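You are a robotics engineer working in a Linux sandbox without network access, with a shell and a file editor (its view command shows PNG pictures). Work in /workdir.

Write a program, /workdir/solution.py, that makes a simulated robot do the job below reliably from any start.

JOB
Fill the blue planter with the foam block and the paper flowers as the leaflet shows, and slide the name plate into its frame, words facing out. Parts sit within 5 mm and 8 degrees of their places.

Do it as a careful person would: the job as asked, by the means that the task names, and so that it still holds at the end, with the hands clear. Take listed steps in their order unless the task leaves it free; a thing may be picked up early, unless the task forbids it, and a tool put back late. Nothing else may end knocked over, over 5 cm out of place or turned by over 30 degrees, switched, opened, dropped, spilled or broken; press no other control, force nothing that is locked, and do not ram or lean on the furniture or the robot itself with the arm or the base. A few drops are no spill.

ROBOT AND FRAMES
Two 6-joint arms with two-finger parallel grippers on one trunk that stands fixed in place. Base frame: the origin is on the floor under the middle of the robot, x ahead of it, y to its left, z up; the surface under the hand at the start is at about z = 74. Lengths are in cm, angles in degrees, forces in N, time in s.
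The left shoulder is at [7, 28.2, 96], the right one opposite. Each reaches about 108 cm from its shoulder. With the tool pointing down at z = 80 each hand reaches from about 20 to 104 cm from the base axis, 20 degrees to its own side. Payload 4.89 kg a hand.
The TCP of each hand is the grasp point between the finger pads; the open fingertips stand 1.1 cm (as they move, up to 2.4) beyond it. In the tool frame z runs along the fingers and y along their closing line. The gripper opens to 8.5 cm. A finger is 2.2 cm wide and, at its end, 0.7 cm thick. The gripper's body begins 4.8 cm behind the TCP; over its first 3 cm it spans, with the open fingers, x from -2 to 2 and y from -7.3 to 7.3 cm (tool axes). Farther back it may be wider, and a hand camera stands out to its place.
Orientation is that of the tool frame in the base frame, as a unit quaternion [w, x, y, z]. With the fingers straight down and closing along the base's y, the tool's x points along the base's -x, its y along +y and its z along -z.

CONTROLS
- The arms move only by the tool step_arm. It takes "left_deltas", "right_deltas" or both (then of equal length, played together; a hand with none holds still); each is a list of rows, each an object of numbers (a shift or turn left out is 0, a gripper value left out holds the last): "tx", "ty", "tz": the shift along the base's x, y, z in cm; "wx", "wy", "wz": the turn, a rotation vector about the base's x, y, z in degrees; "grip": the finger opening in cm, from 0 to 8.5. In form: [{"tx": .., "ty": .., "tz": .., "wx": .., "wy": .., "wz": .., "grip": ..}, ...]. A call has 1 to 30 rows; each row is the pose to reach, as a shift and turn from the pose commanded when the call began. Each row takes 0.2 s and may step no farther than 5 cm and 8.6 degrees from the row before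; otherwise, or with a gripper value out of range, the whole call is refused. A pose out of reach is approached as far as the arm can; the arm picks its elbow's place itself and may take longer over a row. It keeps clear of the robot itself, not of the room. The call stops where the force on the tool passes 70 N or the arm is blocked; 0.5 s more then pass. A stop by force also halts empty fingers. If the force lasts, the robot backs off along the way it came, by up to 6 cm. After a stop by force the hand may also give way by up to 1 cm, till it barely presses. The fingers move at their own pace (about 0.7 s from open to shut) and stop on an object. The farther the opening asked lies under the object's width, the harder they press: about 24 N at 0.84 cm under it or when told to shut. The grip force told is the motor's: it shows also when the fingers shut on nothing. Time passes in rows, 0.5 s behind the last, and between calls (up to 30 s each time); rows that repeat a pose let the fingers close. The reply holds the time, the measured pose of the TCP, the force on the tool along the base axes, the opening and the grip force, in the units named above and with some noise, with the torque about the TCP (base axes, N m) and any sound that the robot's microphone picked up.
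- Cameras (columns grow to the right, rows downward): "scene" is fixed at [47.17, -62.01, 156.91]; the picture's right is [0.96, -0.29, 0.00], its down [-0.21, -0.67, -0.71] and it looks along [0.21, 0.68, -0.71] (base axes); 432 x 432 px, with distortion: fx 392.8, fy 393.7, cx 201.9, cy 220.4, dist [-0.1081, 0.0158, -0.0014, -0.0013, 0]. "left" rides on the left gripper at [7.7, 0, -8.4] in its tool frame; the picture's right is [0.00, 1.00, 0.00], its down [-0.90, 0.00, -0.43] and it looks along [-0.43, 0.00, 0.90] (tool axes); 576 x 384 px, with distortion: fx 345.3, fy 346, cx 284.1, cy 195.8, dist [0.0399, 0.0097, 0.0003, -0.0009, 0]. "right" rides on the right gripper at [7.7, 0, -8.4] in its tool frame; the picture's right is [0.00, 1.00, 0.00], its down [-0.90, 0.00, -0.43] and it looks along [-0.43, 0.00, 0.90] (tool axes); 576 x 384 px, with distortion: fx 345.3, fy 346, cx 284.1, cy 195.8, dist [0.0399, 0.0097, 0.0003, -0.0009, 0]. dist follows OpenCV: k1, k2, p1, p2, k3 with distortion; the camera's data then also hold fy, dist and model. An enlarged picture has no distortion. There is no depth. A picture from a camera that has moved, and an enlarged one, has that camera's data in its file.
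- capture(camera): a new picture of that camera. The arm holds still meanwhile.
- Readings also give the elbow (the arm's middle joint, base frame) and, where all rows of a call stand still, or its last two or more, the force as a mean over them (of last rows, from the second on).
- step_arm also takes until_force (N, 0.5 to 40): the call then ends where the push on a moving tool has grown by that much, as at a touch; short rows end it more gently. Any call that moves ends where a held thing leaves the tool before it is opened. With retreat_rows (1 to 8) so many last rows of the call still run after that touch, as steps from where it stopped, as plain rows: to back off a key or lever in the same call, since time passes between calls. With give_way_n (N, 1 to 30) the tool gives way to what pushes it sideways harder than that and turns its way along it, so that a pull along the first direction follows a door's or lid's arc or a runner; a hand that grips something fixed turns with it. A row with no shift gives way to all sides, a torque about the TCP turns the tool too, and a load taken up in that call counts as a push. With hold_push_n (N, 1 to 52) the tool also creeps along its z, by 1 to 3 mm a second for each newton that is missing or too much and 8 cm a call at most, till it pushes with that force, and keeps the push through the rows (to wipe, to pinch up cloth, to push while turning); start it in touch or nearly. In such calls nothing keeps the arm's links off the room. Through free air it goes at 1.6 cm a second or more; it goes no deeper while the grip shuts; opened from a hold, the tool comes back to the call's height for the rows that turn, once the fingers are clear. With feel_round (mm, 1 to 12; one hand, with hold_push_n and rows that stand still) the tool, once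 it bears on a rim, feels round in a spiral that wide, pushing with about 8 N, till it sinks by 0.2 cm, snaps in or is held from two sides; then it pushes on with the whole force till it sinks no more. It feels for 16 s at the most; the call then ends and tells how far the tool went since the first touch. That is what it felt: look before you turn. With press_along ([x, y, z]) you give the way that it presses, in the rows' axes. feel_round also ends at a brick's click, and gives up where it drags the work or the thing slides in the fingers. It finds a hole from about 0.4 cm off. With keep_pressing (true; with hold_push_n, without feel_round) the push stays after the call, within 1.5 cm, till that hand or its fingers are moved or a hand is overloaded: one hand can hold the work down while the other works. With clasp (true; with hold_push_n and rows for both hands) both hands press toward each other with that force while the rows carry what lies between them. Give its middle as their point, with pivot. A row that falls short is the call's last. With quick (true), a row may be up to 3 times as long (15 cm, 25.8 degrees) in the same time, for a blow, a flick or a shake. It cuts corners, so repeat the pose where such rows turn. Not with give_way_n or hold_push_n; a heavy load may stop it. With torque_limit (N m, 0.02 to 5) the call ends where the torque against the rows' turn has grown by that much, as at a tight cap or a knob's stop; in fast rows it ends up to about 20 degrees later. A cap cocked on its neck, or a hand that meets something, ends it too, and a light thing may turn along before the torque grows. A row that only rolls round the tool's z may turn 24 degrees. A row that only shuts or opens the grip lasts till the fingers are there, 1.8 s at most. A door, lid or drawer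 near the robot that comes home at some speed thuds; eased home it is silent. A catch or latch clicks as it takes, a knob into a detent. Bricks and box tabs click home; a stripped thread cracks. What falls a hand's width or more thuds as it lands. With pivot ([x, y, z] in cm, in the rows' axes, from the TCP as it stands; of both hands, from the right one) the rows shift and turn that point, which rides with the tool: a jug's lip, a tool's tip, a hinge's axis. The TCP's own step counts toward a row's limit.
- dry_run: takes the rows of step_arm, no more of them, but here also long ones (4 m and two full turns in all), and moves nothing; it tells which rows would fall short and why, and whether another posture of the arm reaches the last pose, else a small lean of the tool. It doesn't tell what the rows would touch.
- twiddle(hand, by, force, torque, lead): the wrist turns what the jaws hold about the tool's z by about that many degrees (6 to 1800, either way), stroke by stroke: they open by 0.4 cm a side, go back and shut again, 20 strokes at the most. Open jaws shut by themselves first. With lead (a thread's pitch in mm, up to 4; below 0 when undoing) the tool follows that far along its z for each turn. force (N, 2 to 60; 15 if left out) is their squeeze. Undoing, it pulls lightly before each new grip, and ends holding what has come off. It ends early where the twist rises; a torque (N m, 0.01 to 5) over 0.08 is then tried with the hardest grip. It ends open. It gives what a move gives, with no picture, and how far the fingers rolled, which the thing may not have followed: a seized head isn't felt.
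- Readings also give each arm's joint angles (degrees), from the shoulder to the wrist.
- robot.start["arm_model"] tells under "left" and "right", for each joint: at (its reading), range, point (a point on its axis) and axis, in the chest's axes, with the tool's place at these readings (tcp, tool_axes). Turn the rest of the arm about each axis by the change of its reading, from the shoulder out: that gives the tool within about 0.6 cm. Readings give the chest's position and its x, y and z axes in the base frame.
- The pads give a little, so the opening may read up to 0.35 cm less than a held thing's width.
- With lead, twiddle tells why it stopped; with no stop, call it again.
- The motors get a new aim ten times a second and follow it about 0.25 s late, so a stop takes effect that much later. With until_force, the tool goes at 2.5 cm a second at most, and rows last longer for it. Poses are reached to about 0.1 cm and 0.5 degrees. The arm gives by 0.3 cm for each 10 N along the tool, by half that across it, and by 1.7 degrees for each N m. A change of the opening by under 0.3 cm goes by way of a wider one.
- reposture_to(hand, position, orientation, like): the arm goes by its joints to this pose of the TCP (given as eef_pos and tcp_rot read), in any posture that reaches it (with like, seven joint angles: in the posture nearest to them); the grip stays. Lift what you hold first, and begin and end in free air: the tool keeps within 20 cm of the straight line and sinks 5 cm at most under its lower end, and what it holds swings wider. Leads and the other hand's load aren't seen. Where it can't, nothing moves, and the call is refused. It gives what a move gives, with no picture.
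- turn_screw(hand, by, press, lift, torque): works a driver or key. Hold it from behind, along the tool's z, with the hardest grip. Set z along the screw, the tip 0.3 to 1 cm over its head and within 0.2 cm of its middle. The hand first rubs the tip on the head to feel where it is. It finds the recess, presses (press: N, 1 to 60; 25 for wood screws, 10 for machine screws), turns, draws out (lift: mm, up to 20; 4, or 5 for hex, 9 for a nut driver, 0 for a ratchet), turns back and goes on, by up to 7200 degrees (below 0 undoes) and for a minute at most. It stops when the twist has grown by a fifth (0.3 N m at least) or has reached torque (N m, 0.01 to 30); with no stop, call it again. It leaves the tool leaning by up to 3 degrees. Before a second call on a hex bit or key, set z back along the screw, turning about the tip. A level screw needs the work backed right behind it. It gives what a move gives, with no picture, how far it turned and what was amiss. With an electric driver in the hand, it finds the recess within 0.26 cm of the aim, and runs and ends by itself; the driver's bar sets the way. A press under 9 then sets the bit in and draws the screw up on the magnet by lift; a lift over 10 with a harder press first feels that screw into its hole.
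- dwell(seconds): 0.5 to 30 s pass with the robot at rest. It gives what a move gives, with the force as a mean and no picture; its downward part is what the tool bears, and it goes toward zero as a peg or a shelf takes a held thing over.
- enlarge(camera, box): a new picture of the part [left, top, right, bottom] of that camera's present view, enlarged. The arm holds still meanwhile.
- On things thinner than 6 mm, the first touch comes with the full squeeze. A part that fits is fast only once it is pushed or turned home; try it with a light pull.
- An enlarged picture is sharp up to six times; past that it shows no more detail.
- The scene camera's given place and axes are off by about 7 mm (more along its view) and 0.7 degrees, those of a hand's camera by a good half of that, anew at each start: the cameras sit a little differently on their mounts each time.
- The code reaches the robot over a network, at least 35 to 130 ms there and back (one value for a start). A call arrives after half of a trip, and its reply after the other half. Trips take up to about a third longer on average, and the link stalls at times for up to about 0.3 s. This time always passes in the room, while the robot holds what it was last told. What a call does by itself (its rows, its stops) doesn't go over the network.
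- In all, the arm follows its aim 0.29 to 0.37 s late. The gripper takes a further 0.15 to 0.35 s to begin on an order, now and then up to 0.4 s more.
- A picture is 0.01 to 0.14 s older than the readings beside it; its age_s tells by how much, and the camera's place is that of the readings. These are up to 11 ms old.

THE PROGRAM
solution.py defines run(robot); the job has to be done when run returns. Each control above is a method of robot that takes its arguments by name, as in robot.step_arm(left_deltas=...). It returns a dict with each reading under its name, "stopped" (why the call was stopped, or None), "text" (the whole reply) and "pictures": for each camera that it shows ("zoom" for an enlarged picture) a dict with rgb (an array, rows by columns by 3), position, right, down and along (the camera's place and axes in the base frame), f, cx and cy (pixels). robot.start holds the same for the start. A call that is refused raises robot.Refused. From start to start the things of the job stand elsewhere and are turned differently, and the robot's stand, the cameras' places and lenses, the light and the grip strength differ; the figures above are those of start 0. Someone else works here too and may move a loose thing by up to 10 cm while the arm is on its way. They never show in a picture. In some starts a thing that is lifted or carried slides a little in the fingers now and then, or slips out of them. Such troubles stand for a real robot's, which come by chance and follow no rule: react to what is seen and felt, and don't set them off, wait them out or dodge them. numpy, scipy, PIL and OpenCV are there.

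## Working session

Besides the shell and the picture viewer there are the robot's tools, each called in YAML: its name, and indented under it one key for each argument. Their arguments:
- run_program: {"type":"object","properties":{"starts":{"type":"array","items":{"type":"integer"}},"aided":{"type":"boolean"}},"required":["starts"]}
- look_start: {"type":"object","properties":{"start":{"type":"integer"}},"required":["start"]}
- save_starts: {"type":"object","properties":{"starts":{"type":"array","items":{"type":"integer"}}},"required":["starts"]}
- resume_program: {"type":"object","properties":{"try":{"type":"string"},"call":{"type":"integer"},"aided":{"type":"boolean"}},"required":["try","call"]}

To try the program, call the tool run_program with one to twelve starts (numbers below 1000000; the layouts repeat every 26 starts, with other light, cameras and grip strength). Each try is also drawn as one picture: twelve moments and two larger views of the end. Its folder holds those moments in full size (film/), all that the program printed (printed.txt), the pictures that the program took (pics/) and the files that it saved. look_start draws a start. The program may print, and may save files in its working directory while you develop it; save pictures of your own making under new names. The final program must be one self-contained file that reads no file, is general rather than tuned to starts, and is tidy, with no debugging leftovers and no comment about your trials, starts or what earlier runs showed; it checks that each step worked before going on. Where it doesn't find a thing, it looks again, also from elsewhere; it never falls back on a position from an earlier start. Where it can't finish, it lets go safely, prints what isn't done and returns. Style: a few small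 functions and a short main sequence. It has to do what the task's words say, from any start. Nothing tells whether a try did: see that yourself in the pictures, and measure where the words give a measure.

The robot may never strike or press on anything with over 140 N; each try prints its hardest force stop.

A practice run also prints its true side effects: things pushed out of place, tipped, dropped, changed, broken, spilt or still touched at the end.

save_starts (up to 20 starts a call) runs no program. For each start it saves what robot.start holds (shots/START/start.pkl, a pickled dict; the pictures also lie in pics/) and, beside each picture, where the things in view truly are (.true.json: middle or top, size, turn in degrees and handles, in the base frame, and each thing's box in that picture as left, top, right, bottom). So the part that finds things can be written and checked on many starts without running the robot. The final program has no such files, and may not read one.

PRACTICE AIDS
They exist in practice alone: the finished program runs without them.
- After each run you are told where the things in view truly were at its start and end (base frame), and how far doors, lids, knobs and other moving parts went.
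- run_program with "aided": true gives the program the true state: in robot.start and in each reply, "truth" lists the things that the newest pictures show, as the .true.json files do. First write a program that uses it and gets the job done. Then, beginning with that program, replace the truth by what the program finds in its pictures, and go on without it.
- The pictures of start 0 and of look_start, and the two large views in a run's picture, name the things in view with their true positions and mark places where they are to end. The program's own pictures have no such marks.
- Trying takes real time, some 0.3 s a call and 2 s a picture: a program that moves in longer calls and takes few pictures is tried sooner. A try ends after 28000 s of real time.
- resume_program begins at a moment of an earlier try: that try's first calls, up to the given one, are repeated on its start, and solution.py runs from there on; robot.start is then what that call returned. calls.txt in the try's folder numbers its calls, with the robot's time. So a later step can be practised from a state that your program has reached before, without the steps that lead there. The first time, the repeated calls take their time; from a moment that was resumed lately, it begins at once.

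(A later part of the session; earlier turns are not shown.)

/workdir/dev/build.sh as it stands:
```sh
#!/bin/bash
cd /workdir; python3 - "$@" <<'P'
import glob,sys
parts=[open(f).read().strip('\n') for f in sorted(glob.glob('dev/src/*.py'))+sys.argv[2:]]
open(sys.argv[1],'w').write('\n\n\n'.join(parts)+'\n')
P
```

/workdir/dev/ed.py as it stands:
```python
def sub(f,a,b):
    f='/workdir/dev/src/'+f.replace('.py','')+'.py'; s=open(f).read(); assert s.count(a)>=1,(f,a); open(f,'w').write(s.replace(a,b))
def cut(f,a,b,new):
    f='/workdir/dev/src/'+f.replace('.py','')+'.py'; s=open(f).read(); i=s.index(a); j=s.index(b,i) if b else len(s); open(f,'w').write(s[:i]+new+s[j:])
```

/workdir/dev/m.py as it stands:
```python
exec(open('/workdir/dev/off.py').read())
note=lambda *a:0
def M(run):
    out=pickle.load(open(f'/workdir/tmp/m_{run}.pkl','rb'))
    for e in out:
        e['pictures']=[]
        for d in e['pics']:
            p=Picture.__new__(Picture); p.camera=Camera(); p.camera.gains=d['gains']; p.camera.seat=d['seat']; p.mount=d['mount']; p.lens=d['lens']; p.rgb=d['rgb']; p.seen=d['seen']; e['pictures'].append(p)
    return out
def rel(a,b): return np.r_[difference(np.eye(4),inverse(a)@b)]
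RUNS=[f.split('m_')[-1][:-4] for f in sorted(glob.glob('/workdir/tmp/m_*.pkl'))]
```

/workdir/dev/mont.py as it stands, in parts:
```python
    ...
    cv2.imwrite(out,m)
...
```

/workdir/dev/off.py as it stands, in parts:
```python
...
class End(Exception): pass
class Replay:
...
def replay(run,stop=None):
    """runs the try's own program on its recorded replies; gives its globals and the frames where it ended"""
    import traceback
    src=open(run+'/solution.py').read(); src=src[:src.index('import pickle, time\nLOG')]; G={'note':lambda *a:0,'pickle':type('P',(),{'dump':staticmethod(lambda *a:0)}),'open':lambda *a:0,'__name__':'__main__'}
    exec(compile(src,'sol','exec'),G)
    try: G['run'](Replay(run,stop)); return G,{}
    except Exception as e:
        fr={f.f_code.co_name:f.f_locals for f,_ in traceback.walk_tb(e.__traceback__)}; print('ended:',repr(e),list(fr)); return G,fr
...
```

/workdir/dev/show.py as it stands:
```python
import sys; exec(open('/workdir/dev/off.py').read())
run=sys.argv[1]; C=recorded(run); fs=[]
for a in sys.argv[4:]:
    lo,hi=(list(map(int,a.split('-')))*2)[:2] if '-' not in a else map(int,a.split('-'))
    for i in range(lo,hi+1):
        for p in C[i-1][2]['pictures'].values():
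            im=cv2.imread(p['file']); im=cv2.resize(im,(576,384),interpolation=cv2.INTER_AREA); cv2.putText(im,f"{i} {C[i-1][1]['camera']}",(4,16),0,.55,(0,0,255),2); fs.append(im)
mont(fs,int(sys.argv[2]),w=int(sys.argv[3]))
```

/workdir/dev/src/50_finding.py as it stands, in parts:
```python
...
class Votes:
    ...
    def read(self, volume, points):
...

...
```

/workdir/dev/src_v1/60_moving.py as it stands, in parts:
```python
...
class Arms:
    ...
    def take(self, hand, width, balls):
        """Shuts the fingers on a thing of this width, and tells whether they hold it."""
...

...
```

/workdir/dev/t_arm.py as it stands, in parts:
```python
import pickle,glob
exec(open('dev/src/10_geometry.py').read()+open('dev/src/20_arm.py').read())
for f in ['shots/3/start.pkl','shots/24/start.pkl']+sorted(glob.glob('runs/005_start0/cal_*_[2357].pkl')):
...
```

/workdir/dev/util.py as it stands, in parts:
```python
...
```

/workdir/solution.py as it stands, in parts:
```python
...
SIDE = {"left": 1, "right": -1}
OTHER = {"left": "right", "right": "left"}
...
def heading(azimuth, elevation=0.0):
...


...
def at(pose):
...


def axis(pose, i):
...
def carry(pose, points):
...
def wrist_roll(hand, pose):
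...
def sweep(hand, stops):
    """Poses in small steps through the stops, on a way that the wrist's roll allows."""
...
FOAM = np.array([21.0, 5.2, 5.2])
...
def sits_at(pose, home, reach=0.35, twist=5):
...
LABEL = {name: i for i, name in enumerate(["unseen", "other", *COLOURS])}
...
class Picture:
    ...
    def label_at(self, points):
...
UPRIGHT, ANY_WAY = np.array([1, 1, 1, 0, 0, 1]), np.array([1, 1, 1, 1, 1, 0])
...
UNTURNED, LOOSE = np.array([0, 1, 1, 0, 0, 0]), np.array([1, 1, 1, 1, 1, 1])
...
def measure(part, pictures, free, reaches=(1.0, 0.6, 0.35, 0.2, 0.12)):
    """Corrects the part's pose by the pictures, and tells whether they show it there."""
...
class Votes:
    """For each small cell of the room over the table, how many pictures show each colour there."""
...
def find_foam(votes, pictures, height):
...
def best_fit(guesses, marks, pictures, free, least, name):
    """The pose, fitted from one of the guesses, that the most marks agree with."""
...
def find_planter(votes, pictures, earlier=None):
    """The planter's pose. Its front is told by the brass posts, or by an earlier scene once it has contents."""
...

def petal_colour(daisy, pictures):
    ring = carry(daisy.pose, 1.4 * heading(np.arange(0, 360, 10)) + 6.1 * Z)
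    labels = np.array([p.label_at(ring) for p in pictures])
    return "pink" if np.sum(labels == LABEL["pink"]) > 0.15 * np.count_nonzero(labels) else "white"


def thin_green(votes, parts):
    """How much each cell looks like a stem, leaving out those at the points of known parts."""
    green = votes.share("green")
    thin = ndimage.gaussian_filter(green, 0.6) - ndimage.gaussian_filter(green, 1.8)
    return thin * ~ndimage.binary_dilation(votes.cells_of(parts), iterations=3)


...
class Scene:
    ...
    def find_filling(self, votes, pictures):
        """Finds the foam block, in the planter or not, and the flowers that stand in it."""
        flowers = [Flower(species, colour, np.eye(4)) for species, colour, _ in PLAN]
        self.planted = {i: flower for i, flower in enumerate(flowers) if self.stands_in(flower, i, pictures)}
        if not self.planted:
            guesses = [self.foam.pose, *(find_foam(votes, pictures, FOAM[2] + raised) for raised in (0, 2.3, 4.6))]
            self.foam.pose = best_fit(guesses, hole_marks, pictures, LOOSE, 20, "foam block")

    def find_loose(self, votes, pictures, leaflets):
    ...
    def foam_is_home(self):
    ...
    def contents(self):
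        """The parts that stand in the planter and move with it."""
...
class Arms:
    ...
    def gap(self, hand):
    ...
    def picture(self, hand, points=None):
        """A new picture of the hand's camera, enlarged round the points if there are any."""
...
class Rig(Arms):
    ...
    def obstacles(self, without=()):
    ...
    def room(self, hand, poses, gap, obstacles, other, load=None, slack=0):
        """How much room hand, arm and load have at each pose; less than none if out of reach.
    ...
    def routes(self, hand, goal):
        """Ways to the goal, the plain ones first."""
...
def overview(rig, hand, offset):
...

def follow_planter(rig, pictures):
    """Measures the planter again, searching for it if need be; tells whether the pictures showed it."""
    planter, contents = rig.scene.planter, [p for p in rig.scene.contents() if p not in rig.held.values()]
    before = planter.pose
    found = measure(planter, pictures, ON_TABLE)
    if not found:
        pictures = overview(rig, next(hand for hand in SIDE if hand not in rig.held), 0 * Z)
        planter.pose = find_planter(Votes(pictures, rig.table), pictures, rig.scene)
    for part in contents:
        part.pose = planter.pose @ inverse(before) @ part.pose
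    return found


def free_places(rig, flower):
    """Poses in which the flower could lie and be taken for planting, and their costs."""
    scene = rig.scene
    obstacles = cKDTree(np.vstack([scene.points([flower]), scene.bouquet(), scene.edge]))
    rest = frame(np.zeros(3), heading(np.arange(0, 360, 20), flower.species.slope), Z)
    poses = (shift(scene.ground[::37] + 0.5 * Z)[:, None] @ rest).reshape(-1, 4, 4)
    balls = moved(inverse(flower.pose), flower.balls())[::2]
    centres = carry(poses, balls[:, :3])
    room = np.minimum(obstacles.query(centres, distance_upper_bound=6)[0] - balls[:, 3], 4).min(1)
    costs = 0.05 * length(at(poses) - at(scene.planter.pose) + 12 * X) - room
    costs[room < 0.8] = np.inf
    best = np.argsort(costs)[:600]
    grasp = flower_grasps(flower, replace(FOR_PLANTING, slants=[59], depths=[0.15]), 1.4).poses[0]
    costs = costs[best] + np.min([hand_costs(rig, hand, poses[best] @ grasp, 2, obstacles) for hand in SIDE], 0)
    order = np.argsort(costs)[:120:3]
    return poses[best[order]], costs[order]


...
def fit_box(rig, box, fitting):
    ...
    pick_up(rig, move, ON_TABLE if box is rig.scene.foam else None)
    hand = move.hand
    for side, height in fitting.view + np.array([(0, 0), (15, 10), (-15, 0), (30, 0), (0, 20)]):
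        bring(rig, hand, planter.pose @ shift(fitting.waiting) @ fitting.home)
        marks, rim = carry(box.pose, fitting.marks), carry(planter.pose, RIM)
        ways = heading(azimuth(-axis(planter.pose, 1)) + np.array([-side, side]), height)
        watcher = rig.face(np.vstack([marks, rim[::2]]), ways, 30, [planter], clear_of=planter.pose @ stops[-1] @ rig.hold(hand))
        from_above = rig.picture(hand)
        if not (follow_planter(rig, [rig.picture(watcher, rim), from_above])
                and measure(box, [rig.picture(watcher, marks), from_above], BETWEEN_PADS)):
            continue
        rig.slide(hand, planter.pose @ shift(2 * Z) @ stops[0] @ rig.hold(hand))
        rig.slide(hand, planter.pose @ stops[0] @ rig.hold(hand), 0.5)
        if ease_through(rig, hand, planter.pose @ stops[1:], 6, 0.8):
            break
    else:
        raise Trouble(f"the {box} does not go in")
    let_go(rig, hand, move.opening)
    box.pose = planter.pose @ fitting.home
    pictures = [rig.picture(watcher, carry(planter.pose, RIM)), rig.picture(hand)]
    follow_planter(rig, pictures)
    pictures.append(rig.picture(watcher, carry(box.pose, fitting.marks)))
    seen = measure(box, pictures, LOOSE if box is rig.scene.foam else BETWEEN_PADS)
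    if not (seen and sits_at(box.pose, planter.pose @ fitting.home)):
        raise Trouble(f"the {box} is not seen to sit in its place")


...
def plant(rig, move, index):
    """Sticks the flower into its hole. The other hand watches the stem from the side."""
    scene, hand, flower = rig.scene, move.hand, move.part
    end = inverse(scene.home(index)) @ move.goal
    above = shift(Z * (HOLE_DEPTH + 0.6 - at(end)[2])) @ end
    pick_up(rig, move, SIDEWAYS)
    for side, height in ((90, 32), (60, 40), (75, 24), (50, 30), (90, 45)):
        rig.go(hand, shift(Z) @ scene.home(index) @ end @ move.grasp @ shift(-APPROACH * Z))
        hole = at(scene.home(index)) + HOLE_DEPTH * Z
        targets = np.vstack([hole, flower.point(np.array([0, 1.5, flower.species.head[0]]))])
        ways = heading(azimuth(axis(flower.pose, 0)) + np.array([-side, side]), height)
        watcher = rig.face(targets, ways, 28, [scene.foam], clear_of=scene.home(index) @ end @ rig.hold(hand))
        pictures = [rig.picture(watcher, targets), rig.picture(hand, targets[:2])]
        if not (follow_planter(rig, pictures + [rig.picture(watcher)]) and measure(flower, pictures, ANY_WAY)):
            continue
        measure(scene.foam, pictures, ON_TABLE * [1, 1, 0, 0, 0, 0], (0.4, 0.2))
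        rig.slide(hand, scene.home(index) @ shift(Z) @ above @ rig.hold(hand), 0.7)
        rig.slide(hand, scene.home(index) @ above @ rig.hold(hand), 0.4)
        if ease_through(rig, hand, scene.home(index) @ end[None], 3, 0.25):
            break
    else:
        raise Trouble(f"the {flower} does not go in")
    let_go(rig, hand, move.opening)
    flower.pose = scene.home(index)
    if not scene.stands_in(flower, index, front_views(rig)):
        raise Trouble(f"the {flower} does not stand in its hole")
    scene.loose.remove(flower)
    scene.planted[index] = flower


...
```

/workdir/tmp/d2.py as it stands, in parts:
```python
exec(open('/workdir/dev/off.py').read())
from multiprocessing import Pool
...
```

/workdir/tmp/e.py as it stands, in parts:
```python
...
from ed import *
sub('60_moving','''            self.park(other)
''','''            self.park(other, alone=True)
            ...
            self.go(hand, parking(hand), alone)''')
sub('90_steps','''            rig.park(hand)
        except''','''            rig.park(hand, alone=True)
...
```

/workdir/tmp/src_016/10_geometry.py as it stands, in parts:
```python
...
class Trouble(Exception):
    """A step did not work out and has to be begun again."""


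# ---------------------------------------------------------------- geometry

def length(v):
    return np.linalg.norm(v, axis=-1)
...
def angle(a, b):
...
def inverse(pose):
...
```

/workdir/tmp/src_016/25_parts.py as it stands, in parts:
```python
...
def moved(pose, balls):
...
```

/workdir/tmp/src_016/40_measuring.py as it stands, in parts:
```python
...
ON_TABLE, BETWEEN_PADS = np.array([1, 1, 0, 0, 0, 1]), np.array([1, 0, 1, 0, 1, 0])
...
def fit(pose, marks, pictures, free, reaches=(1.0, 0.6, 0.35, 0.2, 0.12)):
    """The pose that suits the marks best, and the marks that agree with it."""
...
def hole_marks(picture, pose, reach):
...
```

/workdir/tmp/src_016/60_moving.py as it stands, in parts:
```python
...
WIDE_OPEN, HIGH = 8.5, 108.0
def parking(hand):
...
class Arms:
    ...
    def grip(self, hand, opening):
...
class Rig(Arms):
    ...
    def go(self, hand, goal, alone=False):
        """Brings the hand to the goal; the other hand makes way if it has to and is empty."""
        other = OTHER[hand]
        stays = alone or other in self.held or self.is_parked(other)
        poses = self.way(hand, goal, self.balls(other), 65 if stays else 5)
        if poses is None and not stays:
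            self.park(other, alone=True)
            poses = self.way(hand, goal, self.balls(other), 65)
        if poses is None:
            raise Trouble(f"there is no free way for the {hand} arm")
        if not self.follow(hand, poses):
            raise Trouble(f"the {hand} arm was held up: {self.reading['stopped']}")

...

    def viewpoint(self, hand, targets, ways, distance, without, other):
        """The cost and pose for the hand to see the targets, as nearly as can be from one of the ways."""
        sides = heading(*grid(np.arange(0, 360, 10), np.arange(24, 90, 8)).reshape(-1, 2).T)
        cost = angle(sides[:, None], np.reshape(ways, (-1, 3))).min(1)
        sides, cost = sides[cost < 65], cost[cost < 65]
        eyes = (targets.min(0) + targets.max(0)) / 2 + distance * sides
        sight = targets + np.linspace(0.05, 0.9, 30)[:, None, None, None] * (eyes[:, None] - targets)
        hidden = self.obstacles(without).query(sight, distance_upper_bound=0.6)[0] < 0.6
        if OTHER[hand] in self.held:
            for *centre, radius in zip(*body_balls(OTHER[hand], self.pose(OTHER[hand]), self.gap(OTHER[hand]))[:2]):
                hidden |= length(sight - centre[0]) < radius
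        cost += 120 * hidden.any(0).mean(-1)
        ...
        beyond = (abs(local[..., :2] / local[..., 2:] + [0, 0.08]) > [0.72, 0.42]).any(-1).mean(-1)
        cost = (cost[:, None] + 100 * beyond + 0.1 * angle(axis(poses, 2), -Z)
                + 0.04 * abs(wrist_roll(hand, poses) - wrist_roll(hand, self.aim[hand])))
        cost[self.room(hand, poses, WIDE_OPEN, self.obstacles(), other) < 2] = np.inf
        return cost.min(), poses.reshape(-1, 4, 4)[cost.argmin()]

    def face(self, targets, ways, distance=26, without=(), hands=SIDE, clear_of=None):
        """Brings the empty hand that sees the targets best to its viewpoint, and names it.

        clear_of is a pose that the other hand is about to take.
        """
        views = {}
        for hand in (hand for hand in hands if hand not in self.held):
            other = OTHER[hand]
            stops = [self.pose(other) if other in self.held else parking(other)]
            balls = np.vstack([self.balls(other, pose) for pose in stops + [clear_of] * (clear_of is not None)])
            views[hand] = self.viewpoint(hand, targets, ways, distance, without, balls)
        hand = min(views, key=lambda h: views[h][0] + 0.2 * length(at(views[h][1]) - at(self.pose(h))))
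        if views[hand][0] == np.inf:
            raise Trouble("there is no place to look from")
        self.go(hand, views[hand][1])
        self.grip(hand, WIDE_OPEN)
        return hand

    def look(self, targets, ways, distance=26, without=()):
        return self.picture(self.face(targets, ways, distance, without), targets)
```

```bash
cd /workdir; cat > tmp/d3.py <<'E'
exec(open('/workdir/dev/m.py').read())
np.set_printoptions(precision=2,suppress=True,linewidth=200)
for run in [r for r in RUNS if r.startswith('p016')]:
    out=[]
    for e in M(run):
        foam=e['planter0']@inverse(e['planter1'])@e['pose']
        pose,ag=fit(foam,hole_marks,e['pictures'],ON_TABLE)
        per=[len(hole_marks(p,pose,0.3)[0])//2 for p in e['pictures']]
        d=rel(foam,pose); d2=rel(e['after'],pose)
        out.append(f"{e['n']} {e['name'][0]}{e['name'].split()[1][0]} {len(ag)} {''.join(map(str,per))} {d[[0,1,5]]} vs {abs(d2[:2]).max():.2f}")
    print(run,'\n   '+'\n   '.join(out[3:]))
E
python tmp/d3.py
```

```text
p016_start100 
   296 ot 14 223 [-0.04 -0.   -0.01] vs 0.03
   320 wd 14 323 [-0.06  0.    0.16] vs 0.06
   349 pd 6 122 [-0.01 -0.02  0.08] vs 0.04
   390 wd 4 111 [ 0.01 -0.   -0.  ] vs 0.01
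p016_start101 
   278 pt 22 434 [ 0.09  0.09 -0.06] vs 0.01
   304 ot 11 411 [-0.08  0.01  0.25] vs 0.01
   329 wd 10 302 [-0.03 -0.    0.1 ] vs 0.01
   354 pd 8 222 [-0.09  0.04 -0.08] vs 0.04
   381 wd 5 111 [-0.01 -0.06 -0.26] vs 0.23
   390 wd 5 111 [-0.23 -0.04 -0.42] vs 0.21
   399 wd 5 111 [-0.19 -0.05 -0.39] vs 0.20
p016_start103 
   342 ot 18 424 [-0.02  0.03  0.26] vs 0.05
   367 wd 14 322 [ 0.07 -0.04  0.2 ] vs 0.02
   458 pd 12 222 [0.07 0.06 0.05] vs 0.01
   482 wd 6 111 [0.03 0.03 0.15] vs 0.02
p016_start80 
   219 ot 18 424 [-0.02  0.03 -0.1 ] vs 0.00
   246 wd 14 323 [-0.09  0.04 -0.06] vs 0.00
   272 pd 12 222 [ 0.07  0.05 -0.33] vs 0.04
   297 wd 6 111 [-0.02 -0.02 -0.12] vs 0.02
p016_start83 
   264 ot 14 223 [-0.01 -0.02  0.21] vs 0.04
   288 wd 12 321 [-0.01 -0.07 -0.1 ] vs 0.00
   313 pd 12 223 [0.   0.05 0.  ] vs 0.01
   338 wd 6 111 [-0.13 -0.   -0.14] vs 0.01
p016_start88 
   289 pt 20 433 [-0.04  0.05 -0.16] vs 0.01
   313 wd 16 323 [-0.09  0.01  0.07] vs 0.01
   338 pd 12 222 [0.01 0.02 0.01] vs 0.01
   364 wd 6 111 [ 0.03 -0.04 -0.14] vs 0.02
p016_start90 
   238 pt 19 334 [ 0.01 -0.02 -0.09] vs 0.00
   264 wd 12 323 [-0.04  0.   -0.16] vs 0.01
   291 wd 12 222 [ 0.03 -0.03  0.06] vs 2.79
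   300 wd 0 000 [ 0. -0. -0.] vs 2.61
   339 pd 0 000 [-0.  0.  0.] vs 0.05
   371 pd 3 111 [-0.39  0.02 -0.32] vs 0.39
p016_start92 
   222 ot 16 423 [-0.09  0.05 -0.03] vs 0.02
   249 wd 16 323 [ 0.03 -0.   -0.09] vs 0.01
   276 pd 8 222 [-0.01 -0.01 -0.  ] vs 0.03
   314 wd 4 111 [0.01 0.   0.02] vs 0.04
```

```bash
cd /workdir; grep -n "^\[\(3[6-9].\|40.\)\]" runs/016_start101/log.txt | cut -c1-200; grep -n "ease False" runs/01[56]*/log.txt | cut -c1-150; python dev/show.py runs/016_start101 3 1728 378-381 388-390
```

```text
114:[364] measure pink daisy 35 moved [ 0.   -0.    0.07  0.8   0.39  0.  ] at [79.99  1.35 76.8 ]
115:[364] pick white daisy right 0.95 tool z [ 0.19  0.34 -0.92] grasp [1.62 0.   3.71] [-0.79  0.   -0.62]
116:[369] measure white daisy 51 moved [ 0.   -0.06  0.02 -0.52 -0.    0.  ] at [102.15 -21.5   74.25]
117:[373] gap 0.59 [ 0.01 -0.05 -0.02]
118:[381] measure planter 56 moved [ 0.22 -0.    0.    0.    0.    0.03] at [80.95  0.6  78.59]
119:[381] measure white daisy 35 moved [ 0.01  0.01  0.12  1.65  1.21 -0.02] at [71.74  0.27 84.88]
120:[381] measure foam 3 moved [-0.21 -0.08  0.   -0.    0.    0.  ] at [81.01  0.7  79.93]
121:[384]   robot: stopped in row 4 (right hand): the force on the tool changed by as much as was asked; the commanded pose now lies on the row's line, as far along as the tool got ["stopped in row 4 
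122:[384] ease False 7 [-0.04 -0.02  1.02] [0.1, 0.2, 0.2]
123:[390] measure planter 47 moved [-0.02  0.01  0.    0.    0.    0.01] at [80.97  0.62 78.59]
124:[390] measure white daisy 35 moved [-0.   -0.05  0.02  0.08  0.31 -0.01] at [71.59  0.   84.93]
125:[390] measure foam 3 moved [-0.19 -0.08  0.   -0.   -0.    0.  ] at [81.02  0.71 79.93]
126:[393]   robot: stopped in row 4 (right hand): the force on the tool changed by as much as was asked; the commanded pose now lies on the row's line, as far along as the tool got ["stopped in row 4 
127:[393] ease False 7 [ 0.07 -0.09  1.03] [0.0, 0.8, 1.1]
128:[399] measure planter 47 moved [ 0.01 -0.01  0.    0.    0.    0.02] at [80.95  0.62 78.59]
129:[399] measure white daisy 37 moved [-0.02 -0.08 -0.13 -3.51 -0.83  0.02] at [71.6  -0.   84.89]
130:[399] measure foam 3 moved [-0.19 -0.08 -0.   -0.   -0.   -0.  ] at [81.01  0.7  79.93]
131:[402] ease True 7 [-0.02  0.14  0.03] [-0.3, 1.2, 1.0]
132:[409] measure white daisy 31 moved [ 0.   -0.    0.11  1.2   1.83 -0.  ] at [77.02 -3.4  76.82]
runs/015_start66/log.txt:69:[402] ease False 25 [-0.02 -0.24  1.75] [0.2, 0.4, 0.2]
runs/015_start66/log.txt:105:[504] ease False 29 [-0.07  0.05  0.65] [-0.5, -0.2, 1.6]
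runs/015_start66/log.txt:109:[513] ease False 29 [0.08 0.03 0.61] [0.2, 0.1, 0.9]
runs/015_start66/log.txt:113:[522] ease False 29 [-0.   -0.07  0.53] [0.1, -0.6, 0.2]
runs/015_start66/log.txt:117:[531] ease False 29 [-0.1  -0.08  0.56] [0.5, -1.0, 0.2]
runs/015_start66/log.txt:121:[540] ease False 29 [0.05 0.08 0.58] [-0.6, -0.7, 0.9]
runs/015_start66/log.txt:158:[647] ease False 13 [0.05 0.   2.91] [0.6, -0.3, 1.4]
runs/015_start72/log.txt:79:[286] ease False 9 [0.07 0.04 2.01] [0.8, 0.6, 1.0]
runs/015_start76/log.txt:64:[233] ease False 9 [-0.07 -0.06  1.41] [0.2, 0.0, -1.0]
runs/015_start76/log.txt:85:[292] ease False 9 [-0.03 -0.    1.68] [-0.5, 1.0, 0.4]
runs/015_start76/log.txt:91:[323] ease False 9 [-0.   -0.02  1.88] [-1.0, 0.0, 0.2]
runs/015_start77/log.txt:18:[98] ease False 25 [0.09 0.07 1.92] [-0.1, -0.5, 0.8]
runs/016_start101/log.txt:85:[272] ease False 13 [-0.06  0.13  3.  ] [0.1, -1.4, 1.2]
runs/016_start101/log.txt:122:[384] ease False 7 [-0.04 -0.02  1.02] [0.1, 0.2, 0.2]
runs/016_start101/log.txt:127:[393] ease False 7 [ 0.07 -0.09  1.03] [0.0, 0.8, 1.1]
runs/016_start90/log.txt:92:[294] ease False 8 [-0.02  0.01  0.55] [1.1, 0.2, -0.4]
runs/016_start90/log.txt:108:[342] ease False 8 [-0.05  0.01  1.7 ] [0.5, 0.3, -0.3]
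```

View /workdir/tmp/a.png

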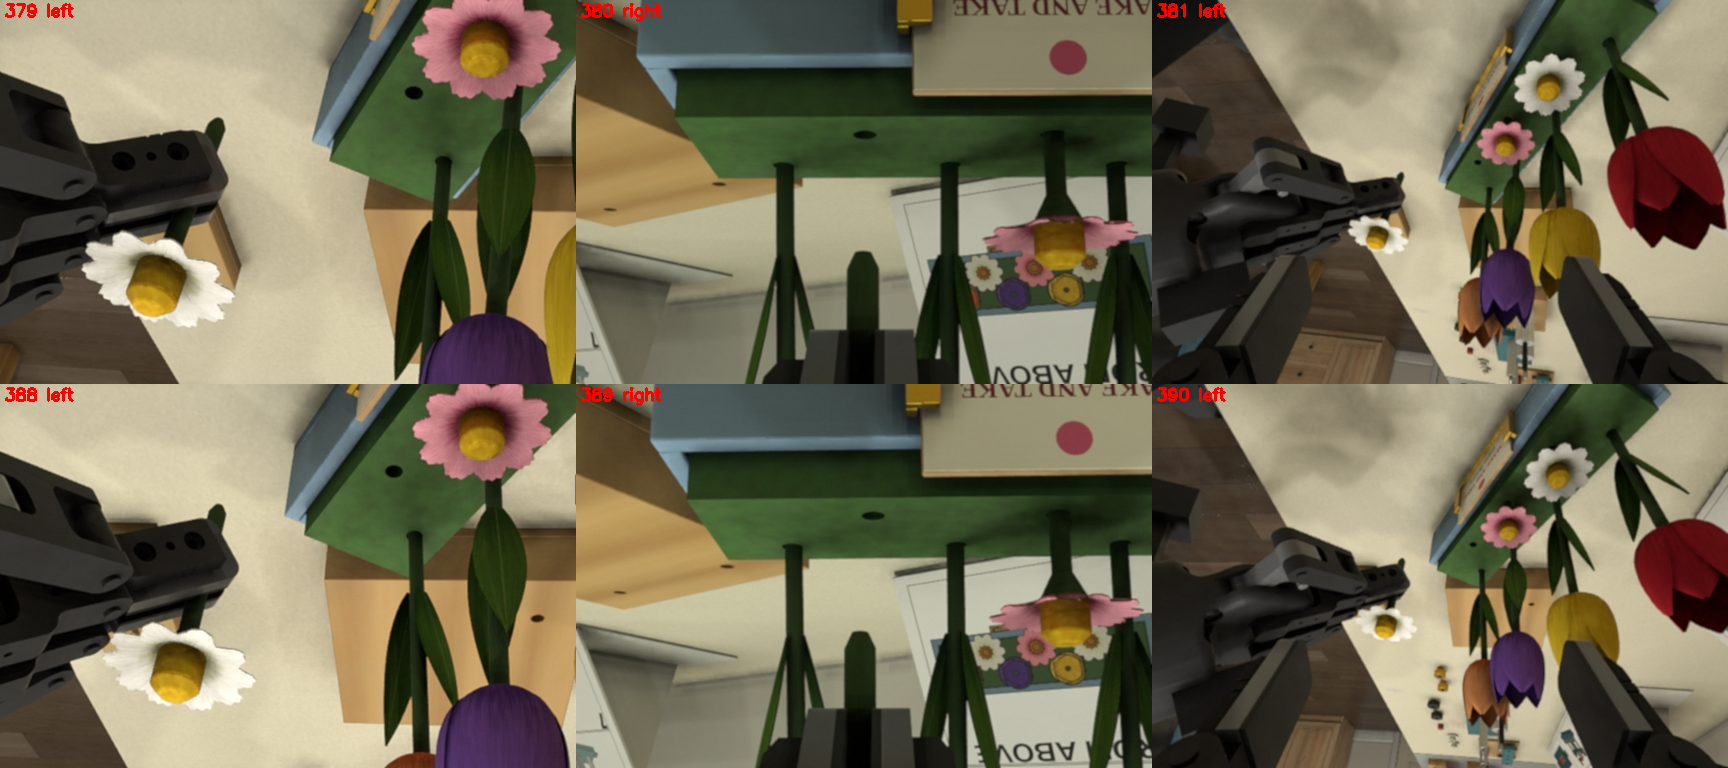

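```bash
cd /workdir; python - <<'E'
exec(open('dev/ed.py').read())
cut('50_finding','def petal_colour','def thin_green','''def petal_colour(daisy, pictures):
    """The colour of the daisy's petals, or None if the pictures show none."""
    ring = carry(daisy.pose, 1.4 * heading(np.arange(0, 360, 10)) + 6.1 * Z)
    labels = np.array([p.label_at(ring) for p in pictures])
    pink, green, yellow = (np.sum(labels == LABEL[c]) / (np.count_nonzero(labels) + 1) for c in ("pink", "green", "yellow"))
    return None if green + yellow > 0.25 else "pink" if pink > 0.3 else "white"


''')
sub('55_scene','''        if not self.planted:
            guesses = [self.foam.pose, *(find_foam(votes, pictures, FOAM[2] + raised) for raised in (0, 2.3, 4.6))]
            self.foam.pose = best_fit(guesses, hole_marks, pictures, LOOSE, 20, "foam block")
''','''        if len(self.planted) < 2:
            guesses = [self.foam.pose, *(find_foam(votes, pictures, FOAM[2] + raised) for raised in (0, 2.3, 4.6))]
            self.foam.pose = best_fit(guesses, hole_marks, pictures, LOOSE, 20, "foam block")
        if not self.foam_is_home():
            self.planted = {}
''')
cut('90_steps','def follow_planter','def free_places','''def follow_planter(rig, guide, pictures):
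    """Measures the planter again by a guide: its own rim, or the holes of the foam in it.

    Tells whether the pictures showed it about where it was; if not, it is searched for.
    """
    scene, seen = rig.scene, replace(guide)
    found = (measure(seen, pictures, UPRIGHT if guide is scene.foam else ON_TABLE)
             and sits_at(seen.pose, guide.pose, 1.0, 4))
    motion = seen.pose @ inverse(guide.pose)
    if not found:
        pictures = overview(rig, next(hand for hand in SIDE if hand not in rig.held), 0 * Z)
        motion = find_planter(Votes(pictures, rig.table), pictures, scene) @ inverse(scene.planter.pose)
    for part in [scene.planter, *scene.contents()]:
        if part not in rig.held.values():
            part.pose = motion @ part.pose
    return found


''')
sub('90_steps','follow_planter(rig, [rig.picture(watcher, rim), from_above])','follow_planter(rig, planter, [rig.picture(watcher, rim), from_above])')
sub('90_steps','    follow_planter(rig, pictures)\n','    follow_planter(rig, planter, pictures)\n')
sub('90_steps','''        if not (follow_planter(rig, pictures + [rig.picture(watcher)]) and measure(flower, pictures, ANY_WAY)):
            continue
        measure(scene.foam, pictures, ON_TABLE * [1, 1, 0, 0, 0, 0], (0.4, 0.2))
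''','''        if not (follow_planter(rig, scene.foam, [*pictures, rig.picture(watcher)]) and measure(flower, pictures, ANY_WAY)):
            continue
''')
E
cat > tmp/d4.py <<'E'
exec(open('/workdir/dev/off.py').read())
np.set_printoptions(precision=2,suppress=True,linewidth=200)
import types
run='runs/016_start101'
src=open(run+'/solution.py').read(); src=src[:src.index('import pickle, time\nLOG')]
M=types.ModuleType('sol'); sys.modules['sol']=M; G=M.__dict__; G.update(note=lambda *a:0)
exec(compile(src,'sol','exec'),G); R=Replay(run,149)
way=G['Rig'].way
def spy(self,hand,goal,other,tries):
    r=way(self,hand,goal,other,tries)
    if r is None and R.n>=148:
        print('no way',hand,tries,'from',at(self.aim[hand]),'to',at(goal),axis(goal,2),wrist_roll(hand,goal),'other',at(self.pose(OTHER[hand])))
        ob=self.obstacles()
        for stops in islice(self.routes(hand,goal),8):
            poses=np.concatenate([[self.aim[hand]],sweep(hand,stops)])
            print(self.room(hand,poses,self.gap(hand),ob,other).round(1)); print(self.room(hand,poses,self.gap(hand),ob,[]).round(1)); print()
        raise End()
    return r
G['Rig'].way=spy
try: G['run'](R)
except End: pass
E
python tmp/d4.py
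```

```text
no way left 65 from [ 39.99  48.01 107.95] to [ 78.18  -3.76 100.56] [ 0.26  0.48 -0.84] -111.44671792428325 other [78.35  9.93 87.76]
[ 3.   3.   3.   3.   3.   3.   3.   3.   3.   2.3  0.6 -0.9 -2.2 -3.5 -4.6 -5.  -5.4 -5.  -5.5 -6.1 -6.6 -5.5 -3.8 -2.2 -0.9  0.6  1.4  1.2  1.5  2.   2.7  3.   2.3]
[3. 3. 3. 3. 3. 3. 3. 3. 3. 3. 3. 3. 3. 3. 3. 3. 3. 3. 3. 3. 3. 3. 3. 3. 3. 3. 3. 3. 3. 3. 3. 3. 3.]

[ 3.   3.   3.   3.   3.   3.   3.   3.   3.   3.   2.3  0.6 -0.9 -2.2 -3.5 -4.6 -5.  -5.4 -5.  -5.5 -6.1 -6.6 -5.5 -3.8 -2.2 -0.9  0.6  1.4  1.2  1.5  2.   2.7  3.   2.3  2.3]
[3. 3. 3. 3. 3. 3. 3. 3. 3. 3. 3. 3. 3. 3. 3. 3. 3. 3. 3. 3. 3. 3. 3. 3. 3. 3. 3. 3. 3. 3. 3. 3. 3. 3. 3.]

[ 3.   3.   3.   3.   3.   3.   3.   3.   3.   3.   2.3  0.6 -0.9 -2.2 -3.5 -4.6 -5.  -5.4 -5.  -5.5 -6.1 -6.6 -5.5 -3.8 -2.2 -0.9  0.6  1.4  1.2  1.5  2.   2.7  3.   2.3  2.3]
[3. 3. 3. 3. 3. 3. 3. 3. 3. 3. 3. 3. 3. 3. 3. 3. 3. 3. 3. 3. 3. 3. 3. 3. 3. 3. 3. 3. 3. 3. 3. 3. 3. 3. 3.]

[ 3.   3.   3.   3.   3.   3.   3.   3.   3.   3.   3.   2.   0.6 -1.  -2.5 -3.5 -4.  -3.9 -3.9 -4.9 -5.7 -5.3 -5.  -3.8 -2.3 -0.8  0.8  2.2  2.4  2.4  2.9  3.   3.   3.   3.   2.3]
[3. 3. 3. 3. 3. 3. 3. 3. 3. 3. 3. 3. 3. 3. 3. 3. 3. 3. 3. 3. 3. 3. 3. 3. 3. 3. 3. 3. 3. 3. 3. 3. 3. 3. 3. 3.]

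[ 3.   3.   3.   3.   3.   3.   3.   3.   3.   3.   3.   3.   2.2  0.9 -0.2 -0.9 -1.1 -1.  -0.6 -1.4 -1.7 -1.5 -0.8  0.2  1.2  2.5  3.   3.   3.   3.   3.   3.   3.   3.   3.   3.   3.   2.3]
[3. 3. 3. 3. 3. 3. 3. 3. 3. 3. 3. 3. 3. 3. 3. 3. 3. 3. 3. 3. 3. 3. 3. 3. 3. 3. 3. 3. 3. 3. 3. 3. 3. 3. 3. 3. 3. 3.]

[ 3.   3.   3.   3.   3.   3.   3.   3.   3.   3.   3.   3.   3.   3.   3.   2.5  1.1  0.1 -0.7 -1.  -2.2 -3.7 -5.  -6.1 -6.3 -5.6 -5.  -5.6 -6.9 -8.6 -9.1 -7.7 -8.4 -7.6 -7.  -6.8 -6.7 -6.7 -6.6
 -6.5 -6.3 -6.  -5.6 -5.2 -4.6 -4.2 -4.1 -3.8 -3.5 -3.2 -2.8 -2.4 -2.  -1.6 -1.1 -0.6 -0.1  0.4  0.9  1.4  2.   2.6  3.   3.   3.   3.   3.   3.   2.3]
[3. 3. 3. 3. 3. 3. 3. 3. 3. 3. 3. 3. 3. 3. 3. 3. 3. 3. 3. 3. 3. 3. 3. 3. 3. 3. 3. 3. 3. 3. 3. 3. 3. 3. 3. 3. 3. 3. 3. 3. 3. 3. 3. 3. 3. 3. 3. 3. 3. 3. 3. 3. 3. 3. 3. 3. 3. 3. 3. 3. 3. 3. 3. 3. 3. 3.
 3. 3. 3.]

[ 3.   3.   3.   3.   3.   3.   3.   3.   3.   3.   3.   3.   3.   3.   3.   2.8  1.6  0.7  0.3  0.5  1.1  2.3  2.2  1.3  0.5 -0.5 -1.1 -1.1 -0.6  0.4  1.7  3.   3.   3.   3.   3.   3.   3.   3.
  3.   3.   3.   3.   3.   3.   3.   3.   3.   3.   3.   3.   3.   3.   3.   3.   3.   3.   3.   3.   3.   3.   3.   3.   3.   3.   3.   3.   3.   2.3]
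[3. 3. 3. 3. 3. 3. 3. 3. 3. 3. 3. 3. 3. 3. 3. 3. 3. 3. 3. 3. 3. 3. 3. 3. 3. 3. 3. 3. 3. 3. 3. 3. 3. 3. 3. 3. 3. 3. 3. 3. 3. 3. 3. 3. 3. 3. 3. 3. 3. 3. 3. 3. 3. 3. 3. 3. 3. 3. 3. 3. 3. 3. 3. 3. 3. 3.
 3. 3. 3.]

[3.  3.  3.  3.  3.  3.  3.  3.  3.  3.  3.  3.  3.  3.  3.  3.  3.  3.  3.  3.  3.  3.  2.3 1.6 1.2 1.3 1.5 1.7 0.9 0.4 0.3 0.2 0.6 0.9 1.5 2.5 2.9 2.7 2.4 2.5 2.8 3.  3.  2.3]
[3. 3. 3. 3. 3. 3. 3. 3. 3. 3. 3. 3. 3. 3. 3. 3. 3. 3. 3. 3. 3. 3. 3. 3. 3. 3. 3. 3. 3. 3. 3. 3. 3. 3. 3. 3. 3. 3. 3. 3. 3. 3. 3. 3.]
```

```bash
cd /workdir; python - <<'E'
exec(open('dev/ed.py').read())
sub('10_geometry','''    """A step did not work out and has to be begun again."""
''','''    """A step did not work out and has to be begun again."""


class NoWay(Trouble):
    """No free way to a pose was found, so the arm has not moved."""
''')
sub('60_moving','raise Trouble(f"there is no free way for the {hand} arm")','raise NoWay(f"there is no free way for the {hand} arm")')
sub('60_moving','''    def viewpoint(self, hand, targets, ways, distance, without, other):
        """The cost and pose for the hand to see the targets, as nearly as can be from one of the ways."""''','''    def viewpoints(self, hand, targets, ways, distance, without, other):
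        """Costs and poses for the hand to see the targets, as nearly as can be from one of the ways."""''')
cut('60_moving','''        cost = (cost[:, None] + 100 * beyond''','''    def look(''','''        cost = (cost[:, None] + 100 * beyond + 0.1 * angle(axis(poses, 2), -Z)
                + 0.04 * abs(wrist_roll(hand, poses) - wrist_roll(hand, self.aim[hand])))
        cost += 0.2 * length(at(poses).reshape(-1, 3)[cost.argmin()] - at(self.aim[hand]))
        free = self.room(hand, poses, WIDE_OPEN, self.obstacles(), other) >= 2
        return zip(cost[free], poses[free])

    def face(self, targets, ways, distance=26, without=(), hands=SIDE, clear_of=None):
        """Brings the empty hand that sees the targets best to its viewpoint, and names it.

        clear_of is a pose that the other hand is about to take.
        """
        views = []
        for hand in (hand for hand in hands if hand not in self.held):
            other = OTHER[hand]
            stops = [self.pose(other) if other in self.held else parking(other)]
            balls = np.vstack([self.balls(other, pose) for pose in stops + [clear_of] * (clear_of is not None)])
            views += [(cost, hand, pose) for cost, pose in self.viewpoints(hand, targets, ways, distance, without, balls)]
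        views.sort(key=lambda view: view[0])
        for _, hand, pose in (views[rank] for rank in (0, 3, 10, 25, 50, 100) if rank < len(views)):
            with suppress(NoWay):
                self.go(hand, pose)
                self.grip(hand, WIDE_OPEN)
                return hand
        raise Trouble("there is no place to look from")

''')
sub('60_moving','''                + 0.04 * abs(wrist_roll(hand, poses) - wrist_roll(hand, self.aim[hand])))
        cost += 0.2 * length(at(poses).reshape(-1, 3)[cost.argmin()] - at(self.aim[hand]))
''','''                + 0.04 * abs(wrist_roll(hand, poses) - wrist_roll(hand, self.aim[hand]))
                + 0.1 * length(at(poses) - at(self.aim[hand])))
''')
E
cat dev/stubs.sh dev/stub.py; timeout 550 bash dev/stubs.sh "64 75 74 77 66 26" "32 39 69 71 72 73"
```

```text
cd /workdir; (timeout 550 python3 dev/stub.py $1 > tmp/o1.txt 2>&1 & timeout 550 python3 dev/stub.py $2 > tmp/o2.txt 2>&1; wait); cat tmp/o1.txt tmp/o2.txt | grep -v "foam z" | awk '/^==/{printf "%s ",$2; next} /^   [a-z]/{printf "%s%s/%s/%s ", substr($1,1,2),substr($2,1,1),substr($3,1,1),$NF; next}/^calls/{print; next}{printf "%s ",$0}' | cut -c1-300
exec(open('/workdir/dev/off.py').read())
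import sys,traceback
class Stub:
    Refused=ValueError
    rig=None
    def __init__(s):
        s.carried=[]
        s.T={h:parking(h) for h in SIDE}; s.g={h:8.5 for h in SIDE}; s.n=0; s.rows=0; s.width=0; s.start=s.read()
    def read(s):
        r={'stopped':None}
        for h in SIDE:
            r[h+'_eef_pos']=at(s.T[h]).copy(); r[h+'_tcp_rot']=np.roll(Rotation.from_matrix(s.T[h][:3,:3]).as_quat(),1); r[h+'_finger_gap']=s.g[h]; r[h+'_wrist_force']=[0,0,0]
        return r
    def step_arm(s,**k):
        s.n+=1
        for h in SIDE:
            rows=k.get(h+'_deltas')
            if not rows: continue
            assert len(rows)<=30; s.rows+=len(rows)
            prev=T0=s.T[h]
            for r in rows:
                v=np.array([r.get(q,0.) for q in ROW_KEYS]); T=turn(v[3:])@T0; T[:3,3]=at(T0)+v[:3]
                d,w=difference(prev,T); assert length(d)<=5 and length(w)<=8.6,(d,w); prev=T
                if 'grip' in r: s.g[h]=r['grip'] or s.width
            s.T[h]=prev
            if s.rig and h in s.rig.held:
                rel=inverse(T0)@s.rig.held[h].pose; c=carry(inverse(s.rig.held[h].pose),s.rig.held[h].balls()[:,:3]).mean(0)[None]; G=s.rig.scene.ground
                for r in rows:
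                    v=np.array([r.get(q,0.) for q in ROW_KEYS]); T=turn(v[3:])@T0; T[:3,3]=at(T0)+v[:3]; p=carry(T@rel,c)[0]
                    s.carried.append((min(p[0]-G[:,0].min(),G[:,1].max()-p[1])+1.5,p[2]-74))
        return s.read()
def scene_of(a):
    f=f'/workdir/tmp/scene_{a}.pkl'
    if os.path.exists(f): return pickle.load(open(f,'rb'))
    st=int(a.strip('n')); S=(surveyed(glob.glob(f'runs/*_start{st}')[0] if 0 else f'runs/011_start{st}') if a[0]=='n' else old_surveyed(st))[2]
    dz=74-S.table
    for p in [S.planter,S.foam,S.block,S.plate,*S.loose]: p.pose=shift(dz*Z)@p.pose
    S.clutter=S.clutter+dz*Z; S.ground=S.ground+dz*Z; S.edge=S.edge+dz*Z; S.table=74.
    pickle.dump(S,open(f,'wb')); return S

Rig.picture=lambda *a:None
_pick=pick_up
def pick_up(rig,move,*a): rig.robot.width=move.widths[1]; return _pick(rig,move,*a)
def note(*a):
    if a[0] in ('pick',): print('  ',*a[1:4],a[5],'s',round((a[7]+2.3*a[8])[2],1))
if __name__=='__main__':
  for a in sys.argv[1:]:
    t0=time.time(); R=Stub(); rig=Rig(R); rig.scene=scene_of(a); rig.table=74.
    for f in rig.scene.loose: f.species=TULIP if f.species.name=='tulip' else DAISY; f.settle(74.)
    print('==',a); R.rig=rig; Scene.stands_in=lambda *a:True; measure=lambda *a:True
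    try: work(rig); print('undone',undone(rig.scene))
    except Trouble as e: print('TROUBLE',e,[f.name for f in traceback.extract_tb(e.__traceback__)])
    print('calls',R.n,'rows',R.rows,'cpu',round(time.time()-t0),'carried',len(R.carried),'off',sum(e<0 for e,z in R.carried),'near edge',sum(e<4 for e,z in R.carried),'high',sum(z>25 for e,z in R.carried))
64 plr/1/-1.2 for/1/-1.6 ret/r/4.6 yet/r/4.2 ort/l/4.8 ort/r/4.2 put/l/15.8 put/r/4.8 put/r/4.2 whd/r/3.2 whd/r/2.5 pid/r/3.3 pid/r/2.2 undone [] calls 243 rows 3177 cpu 15 carried 1043 off 0 near edge 0 high 112
75 ort/l/15.9 ret/r/15.6 plr/1/-1.2 fol/1/-1.6 ret/r/4.3 yet/l/4.5 put/l/4.5 ort/l/4.4 whd/r/3.2 pid/r/2.7 whd/r/2.7 undone [] calls 206 rows 2562 cpu 14 carried 828 off 0 near edge 17 high 40
74 ort/l/4.9 pll/0/-2.8 pll/2/-1.2 fol/1/-1.6 ret/l/4.5 yet/l/4.5 put/l/4.5 ort/l/4.4 whd/r/3.3 pid/l/3.2 whd/r/2.3 undone [] calls 205 rows 2692 cpu 12 carried 934 off 0 near edge 6 high 62
77 yet/r/4.8 pid/r/3.6 plr/1/-1.2 for/1/-1.6 ret/l/4.6 yet/r/4.4 put/l/4.6 ort/l/4.6 whd/r/3.2 pid/r/3.2 whd/r/3.6 whd/r/3.2 undone [] calls 202 rows 2484 cpu 13 carried 910 off 1 near edge 23 high 101
66 yet/r/15.8 ret/r/15.8 plr/1/-1.2 for/1/-1.6 ret/r/4.3 yet/r/4.3 put/r/4.5 ort/l/4.6 whd/r/2.7 pid/r/3.2 whd/r/3.3 whd/r/3.2 undone [] calls 208 rows 2624 cpu 19 carried 924 off 0 near edge 18 high 78
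26 yet/l/4.8 put/l/4.8 plr/1/-1.2 fol/1/-1.6 ret/l/4.6 yet/r/4.4 put/l/4.3 ort/l/4.5 whd/r/3.2 pid/r/3.2 whd/r/3.2 undone [] calls 197 rows 2461 cpu 14 carried 852 off 1 near edge 27 high 96
32 plr/0/-2.8 ort/r/15.6 plr/1/-1.2 for/1/-1.6 ret/l/4.6 yet/l/4.6 put/r/4.5 ort/r/4.4 whd/r/3.2 pid/r/3.2 whd/r/3.2 undone [] calls 198 rows 2473 cpu 13 carried 911 off 6 near edge 47 high 55
39 ret/r/4.8 plr/1/-1.2 for/1/-1.6 ret/r/4.4 yet/r/4.6 put/l/4.5 ort/l/4.6 whd/r/3.2 pid/r/3.2 whd/r/2.7 undone [] calls 191 rows 2481 cpu 14 carried 869 off 0 near edge 0 high 203
69 ret/r/4.8 plr/1/-1.2 for/1/-1.6 ret/r/4.4 yet/l/4.6 put/l/4.6 ort/l/15.6 ort/r/4.4 whd/l/3.3 whd/r/3.2 pid/r/3.6 pid/r/3.2 undone [] calls 215 rows 2677 cpu 15 carried 958 off 9 near edge 67 high 151
71 ret/r/15.8 yet/l/4.7 plr/1/-2.8 plr/1/-1.2 for/1/-1.6 ret/r/4.4 yet/l/4.4 put/l/4.6 ort/r/4.5 whd/r/3.2 pid/l/3.2 whd/r/3.2 undone [] calls 217 rows 2762 cpu 11 carried 962 off 4 near edge 30 high 70
72 ort/r/4.9 plr/1/-1.2 for/1/-1.6 ret/r/4.6 put/r/4.6 ort/r/4.4 yet/l/4.8 yet/r/4.4 whd/r/3.4 pid/r/3.2 whd/r/3.2 undone [] calls 202 rows 2572 cpu 14 carried 951 off 0 near edge 0 high 195
73 yet/r/4.8 ret/l/15.8 plr/1/-1.2 fol/1/-1.6 ret/l/4.4 yet/r/4.3 put/l/4.6 ort/l/4.6 whd/r/2.7 pid/r/2.7 whd/r/2.9 undone [] calls 208 rows 2638 cpu 13 carried 907 off 0 near edge 16 high 69
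```

```bash
cd /workdir; python dev/show.py runs/016_start83 3 1728 96-107; dev/build.sh solution.py dev/rec.py
```

```text
(no output)
```

View /workdir/tmp/a.png

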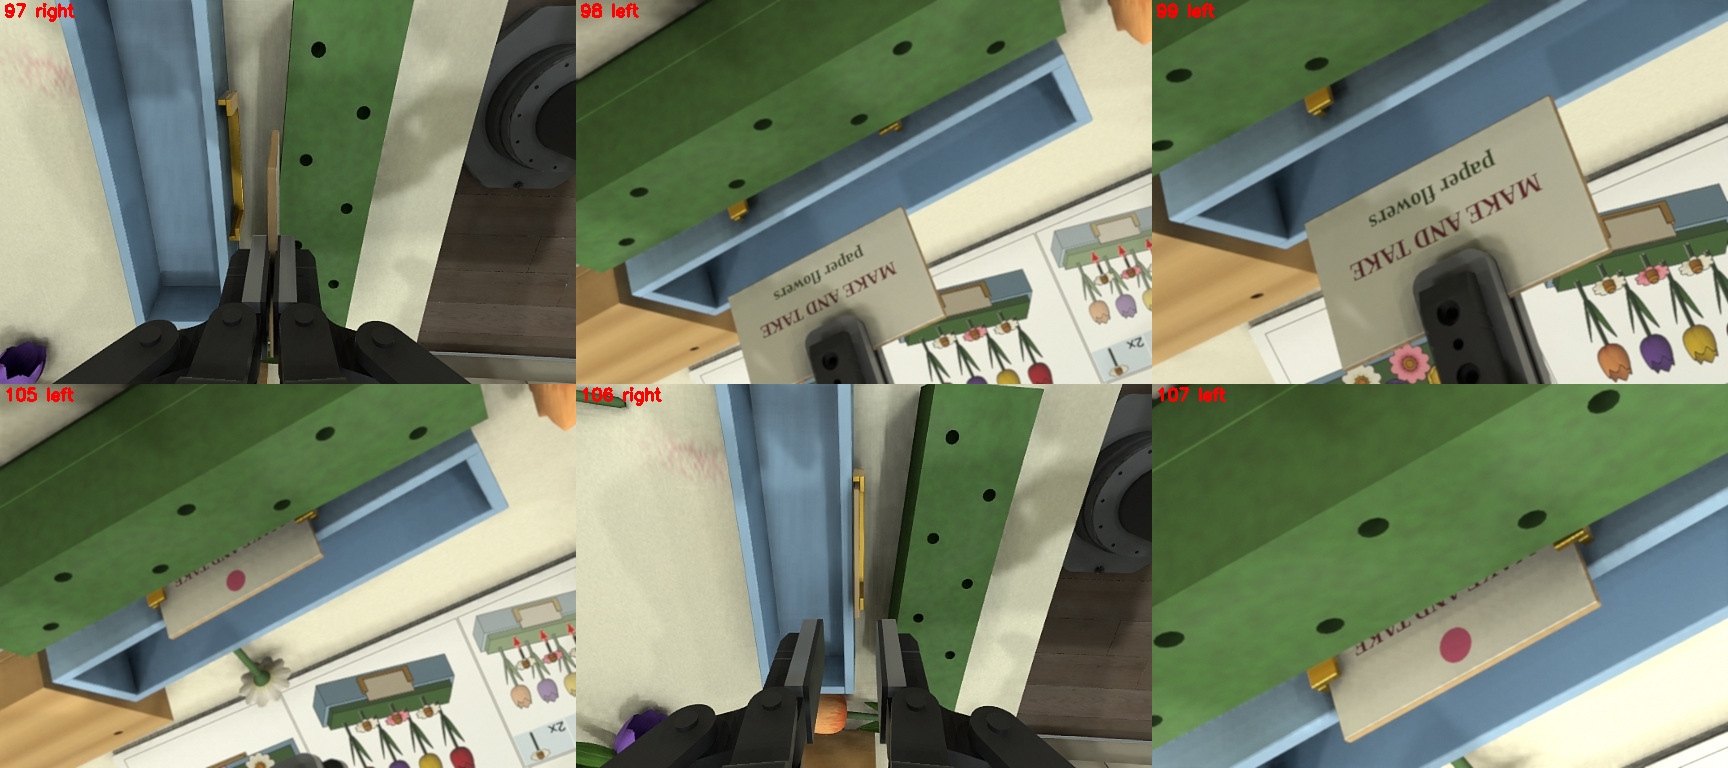

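```bash
cd /workdir; python - <<'E'
exec(open('dev/ed.py').read())
sub('90_steps','pictures.append(rig.picture(watcher, carry(box.pose, fitting.marks)))','pictures.append(rig.look(carry(box.pose, fitting.marks), ways, without=[box]))')
E
dev/build.sh solution.py dev/rec.py; timeout 550 bash dev/stubs.sh "64" "32"
```

```text
64 plr/1/-1.2 for/1/-1.6 ret/r/4.6 yet/r/4.2 ort/l/4.8 ort/r/4.2 put/l/15.8 put/r/4.8 put/r/4.2 whd/r/3.2 whd/r/2.5 pid/r/3.3 pid/r/2.2 undone [] calls 245 rows 3159 cpu 16 carried 1042 off 0 near edge 0 high 112
32 plr/0/-2.8 ort/r/15.6 plr/1/-1.2 for/1/-1.6 ret/l/4.6 yet/l/4.6 put/r/4.5 ort/r/4.4 whd/r/3.2 pid/r/3.2 whd/r/3.2 undone [] calls 200 rows 2490 cpu 14 carried 911 off 6 near edge 47 high 55
```

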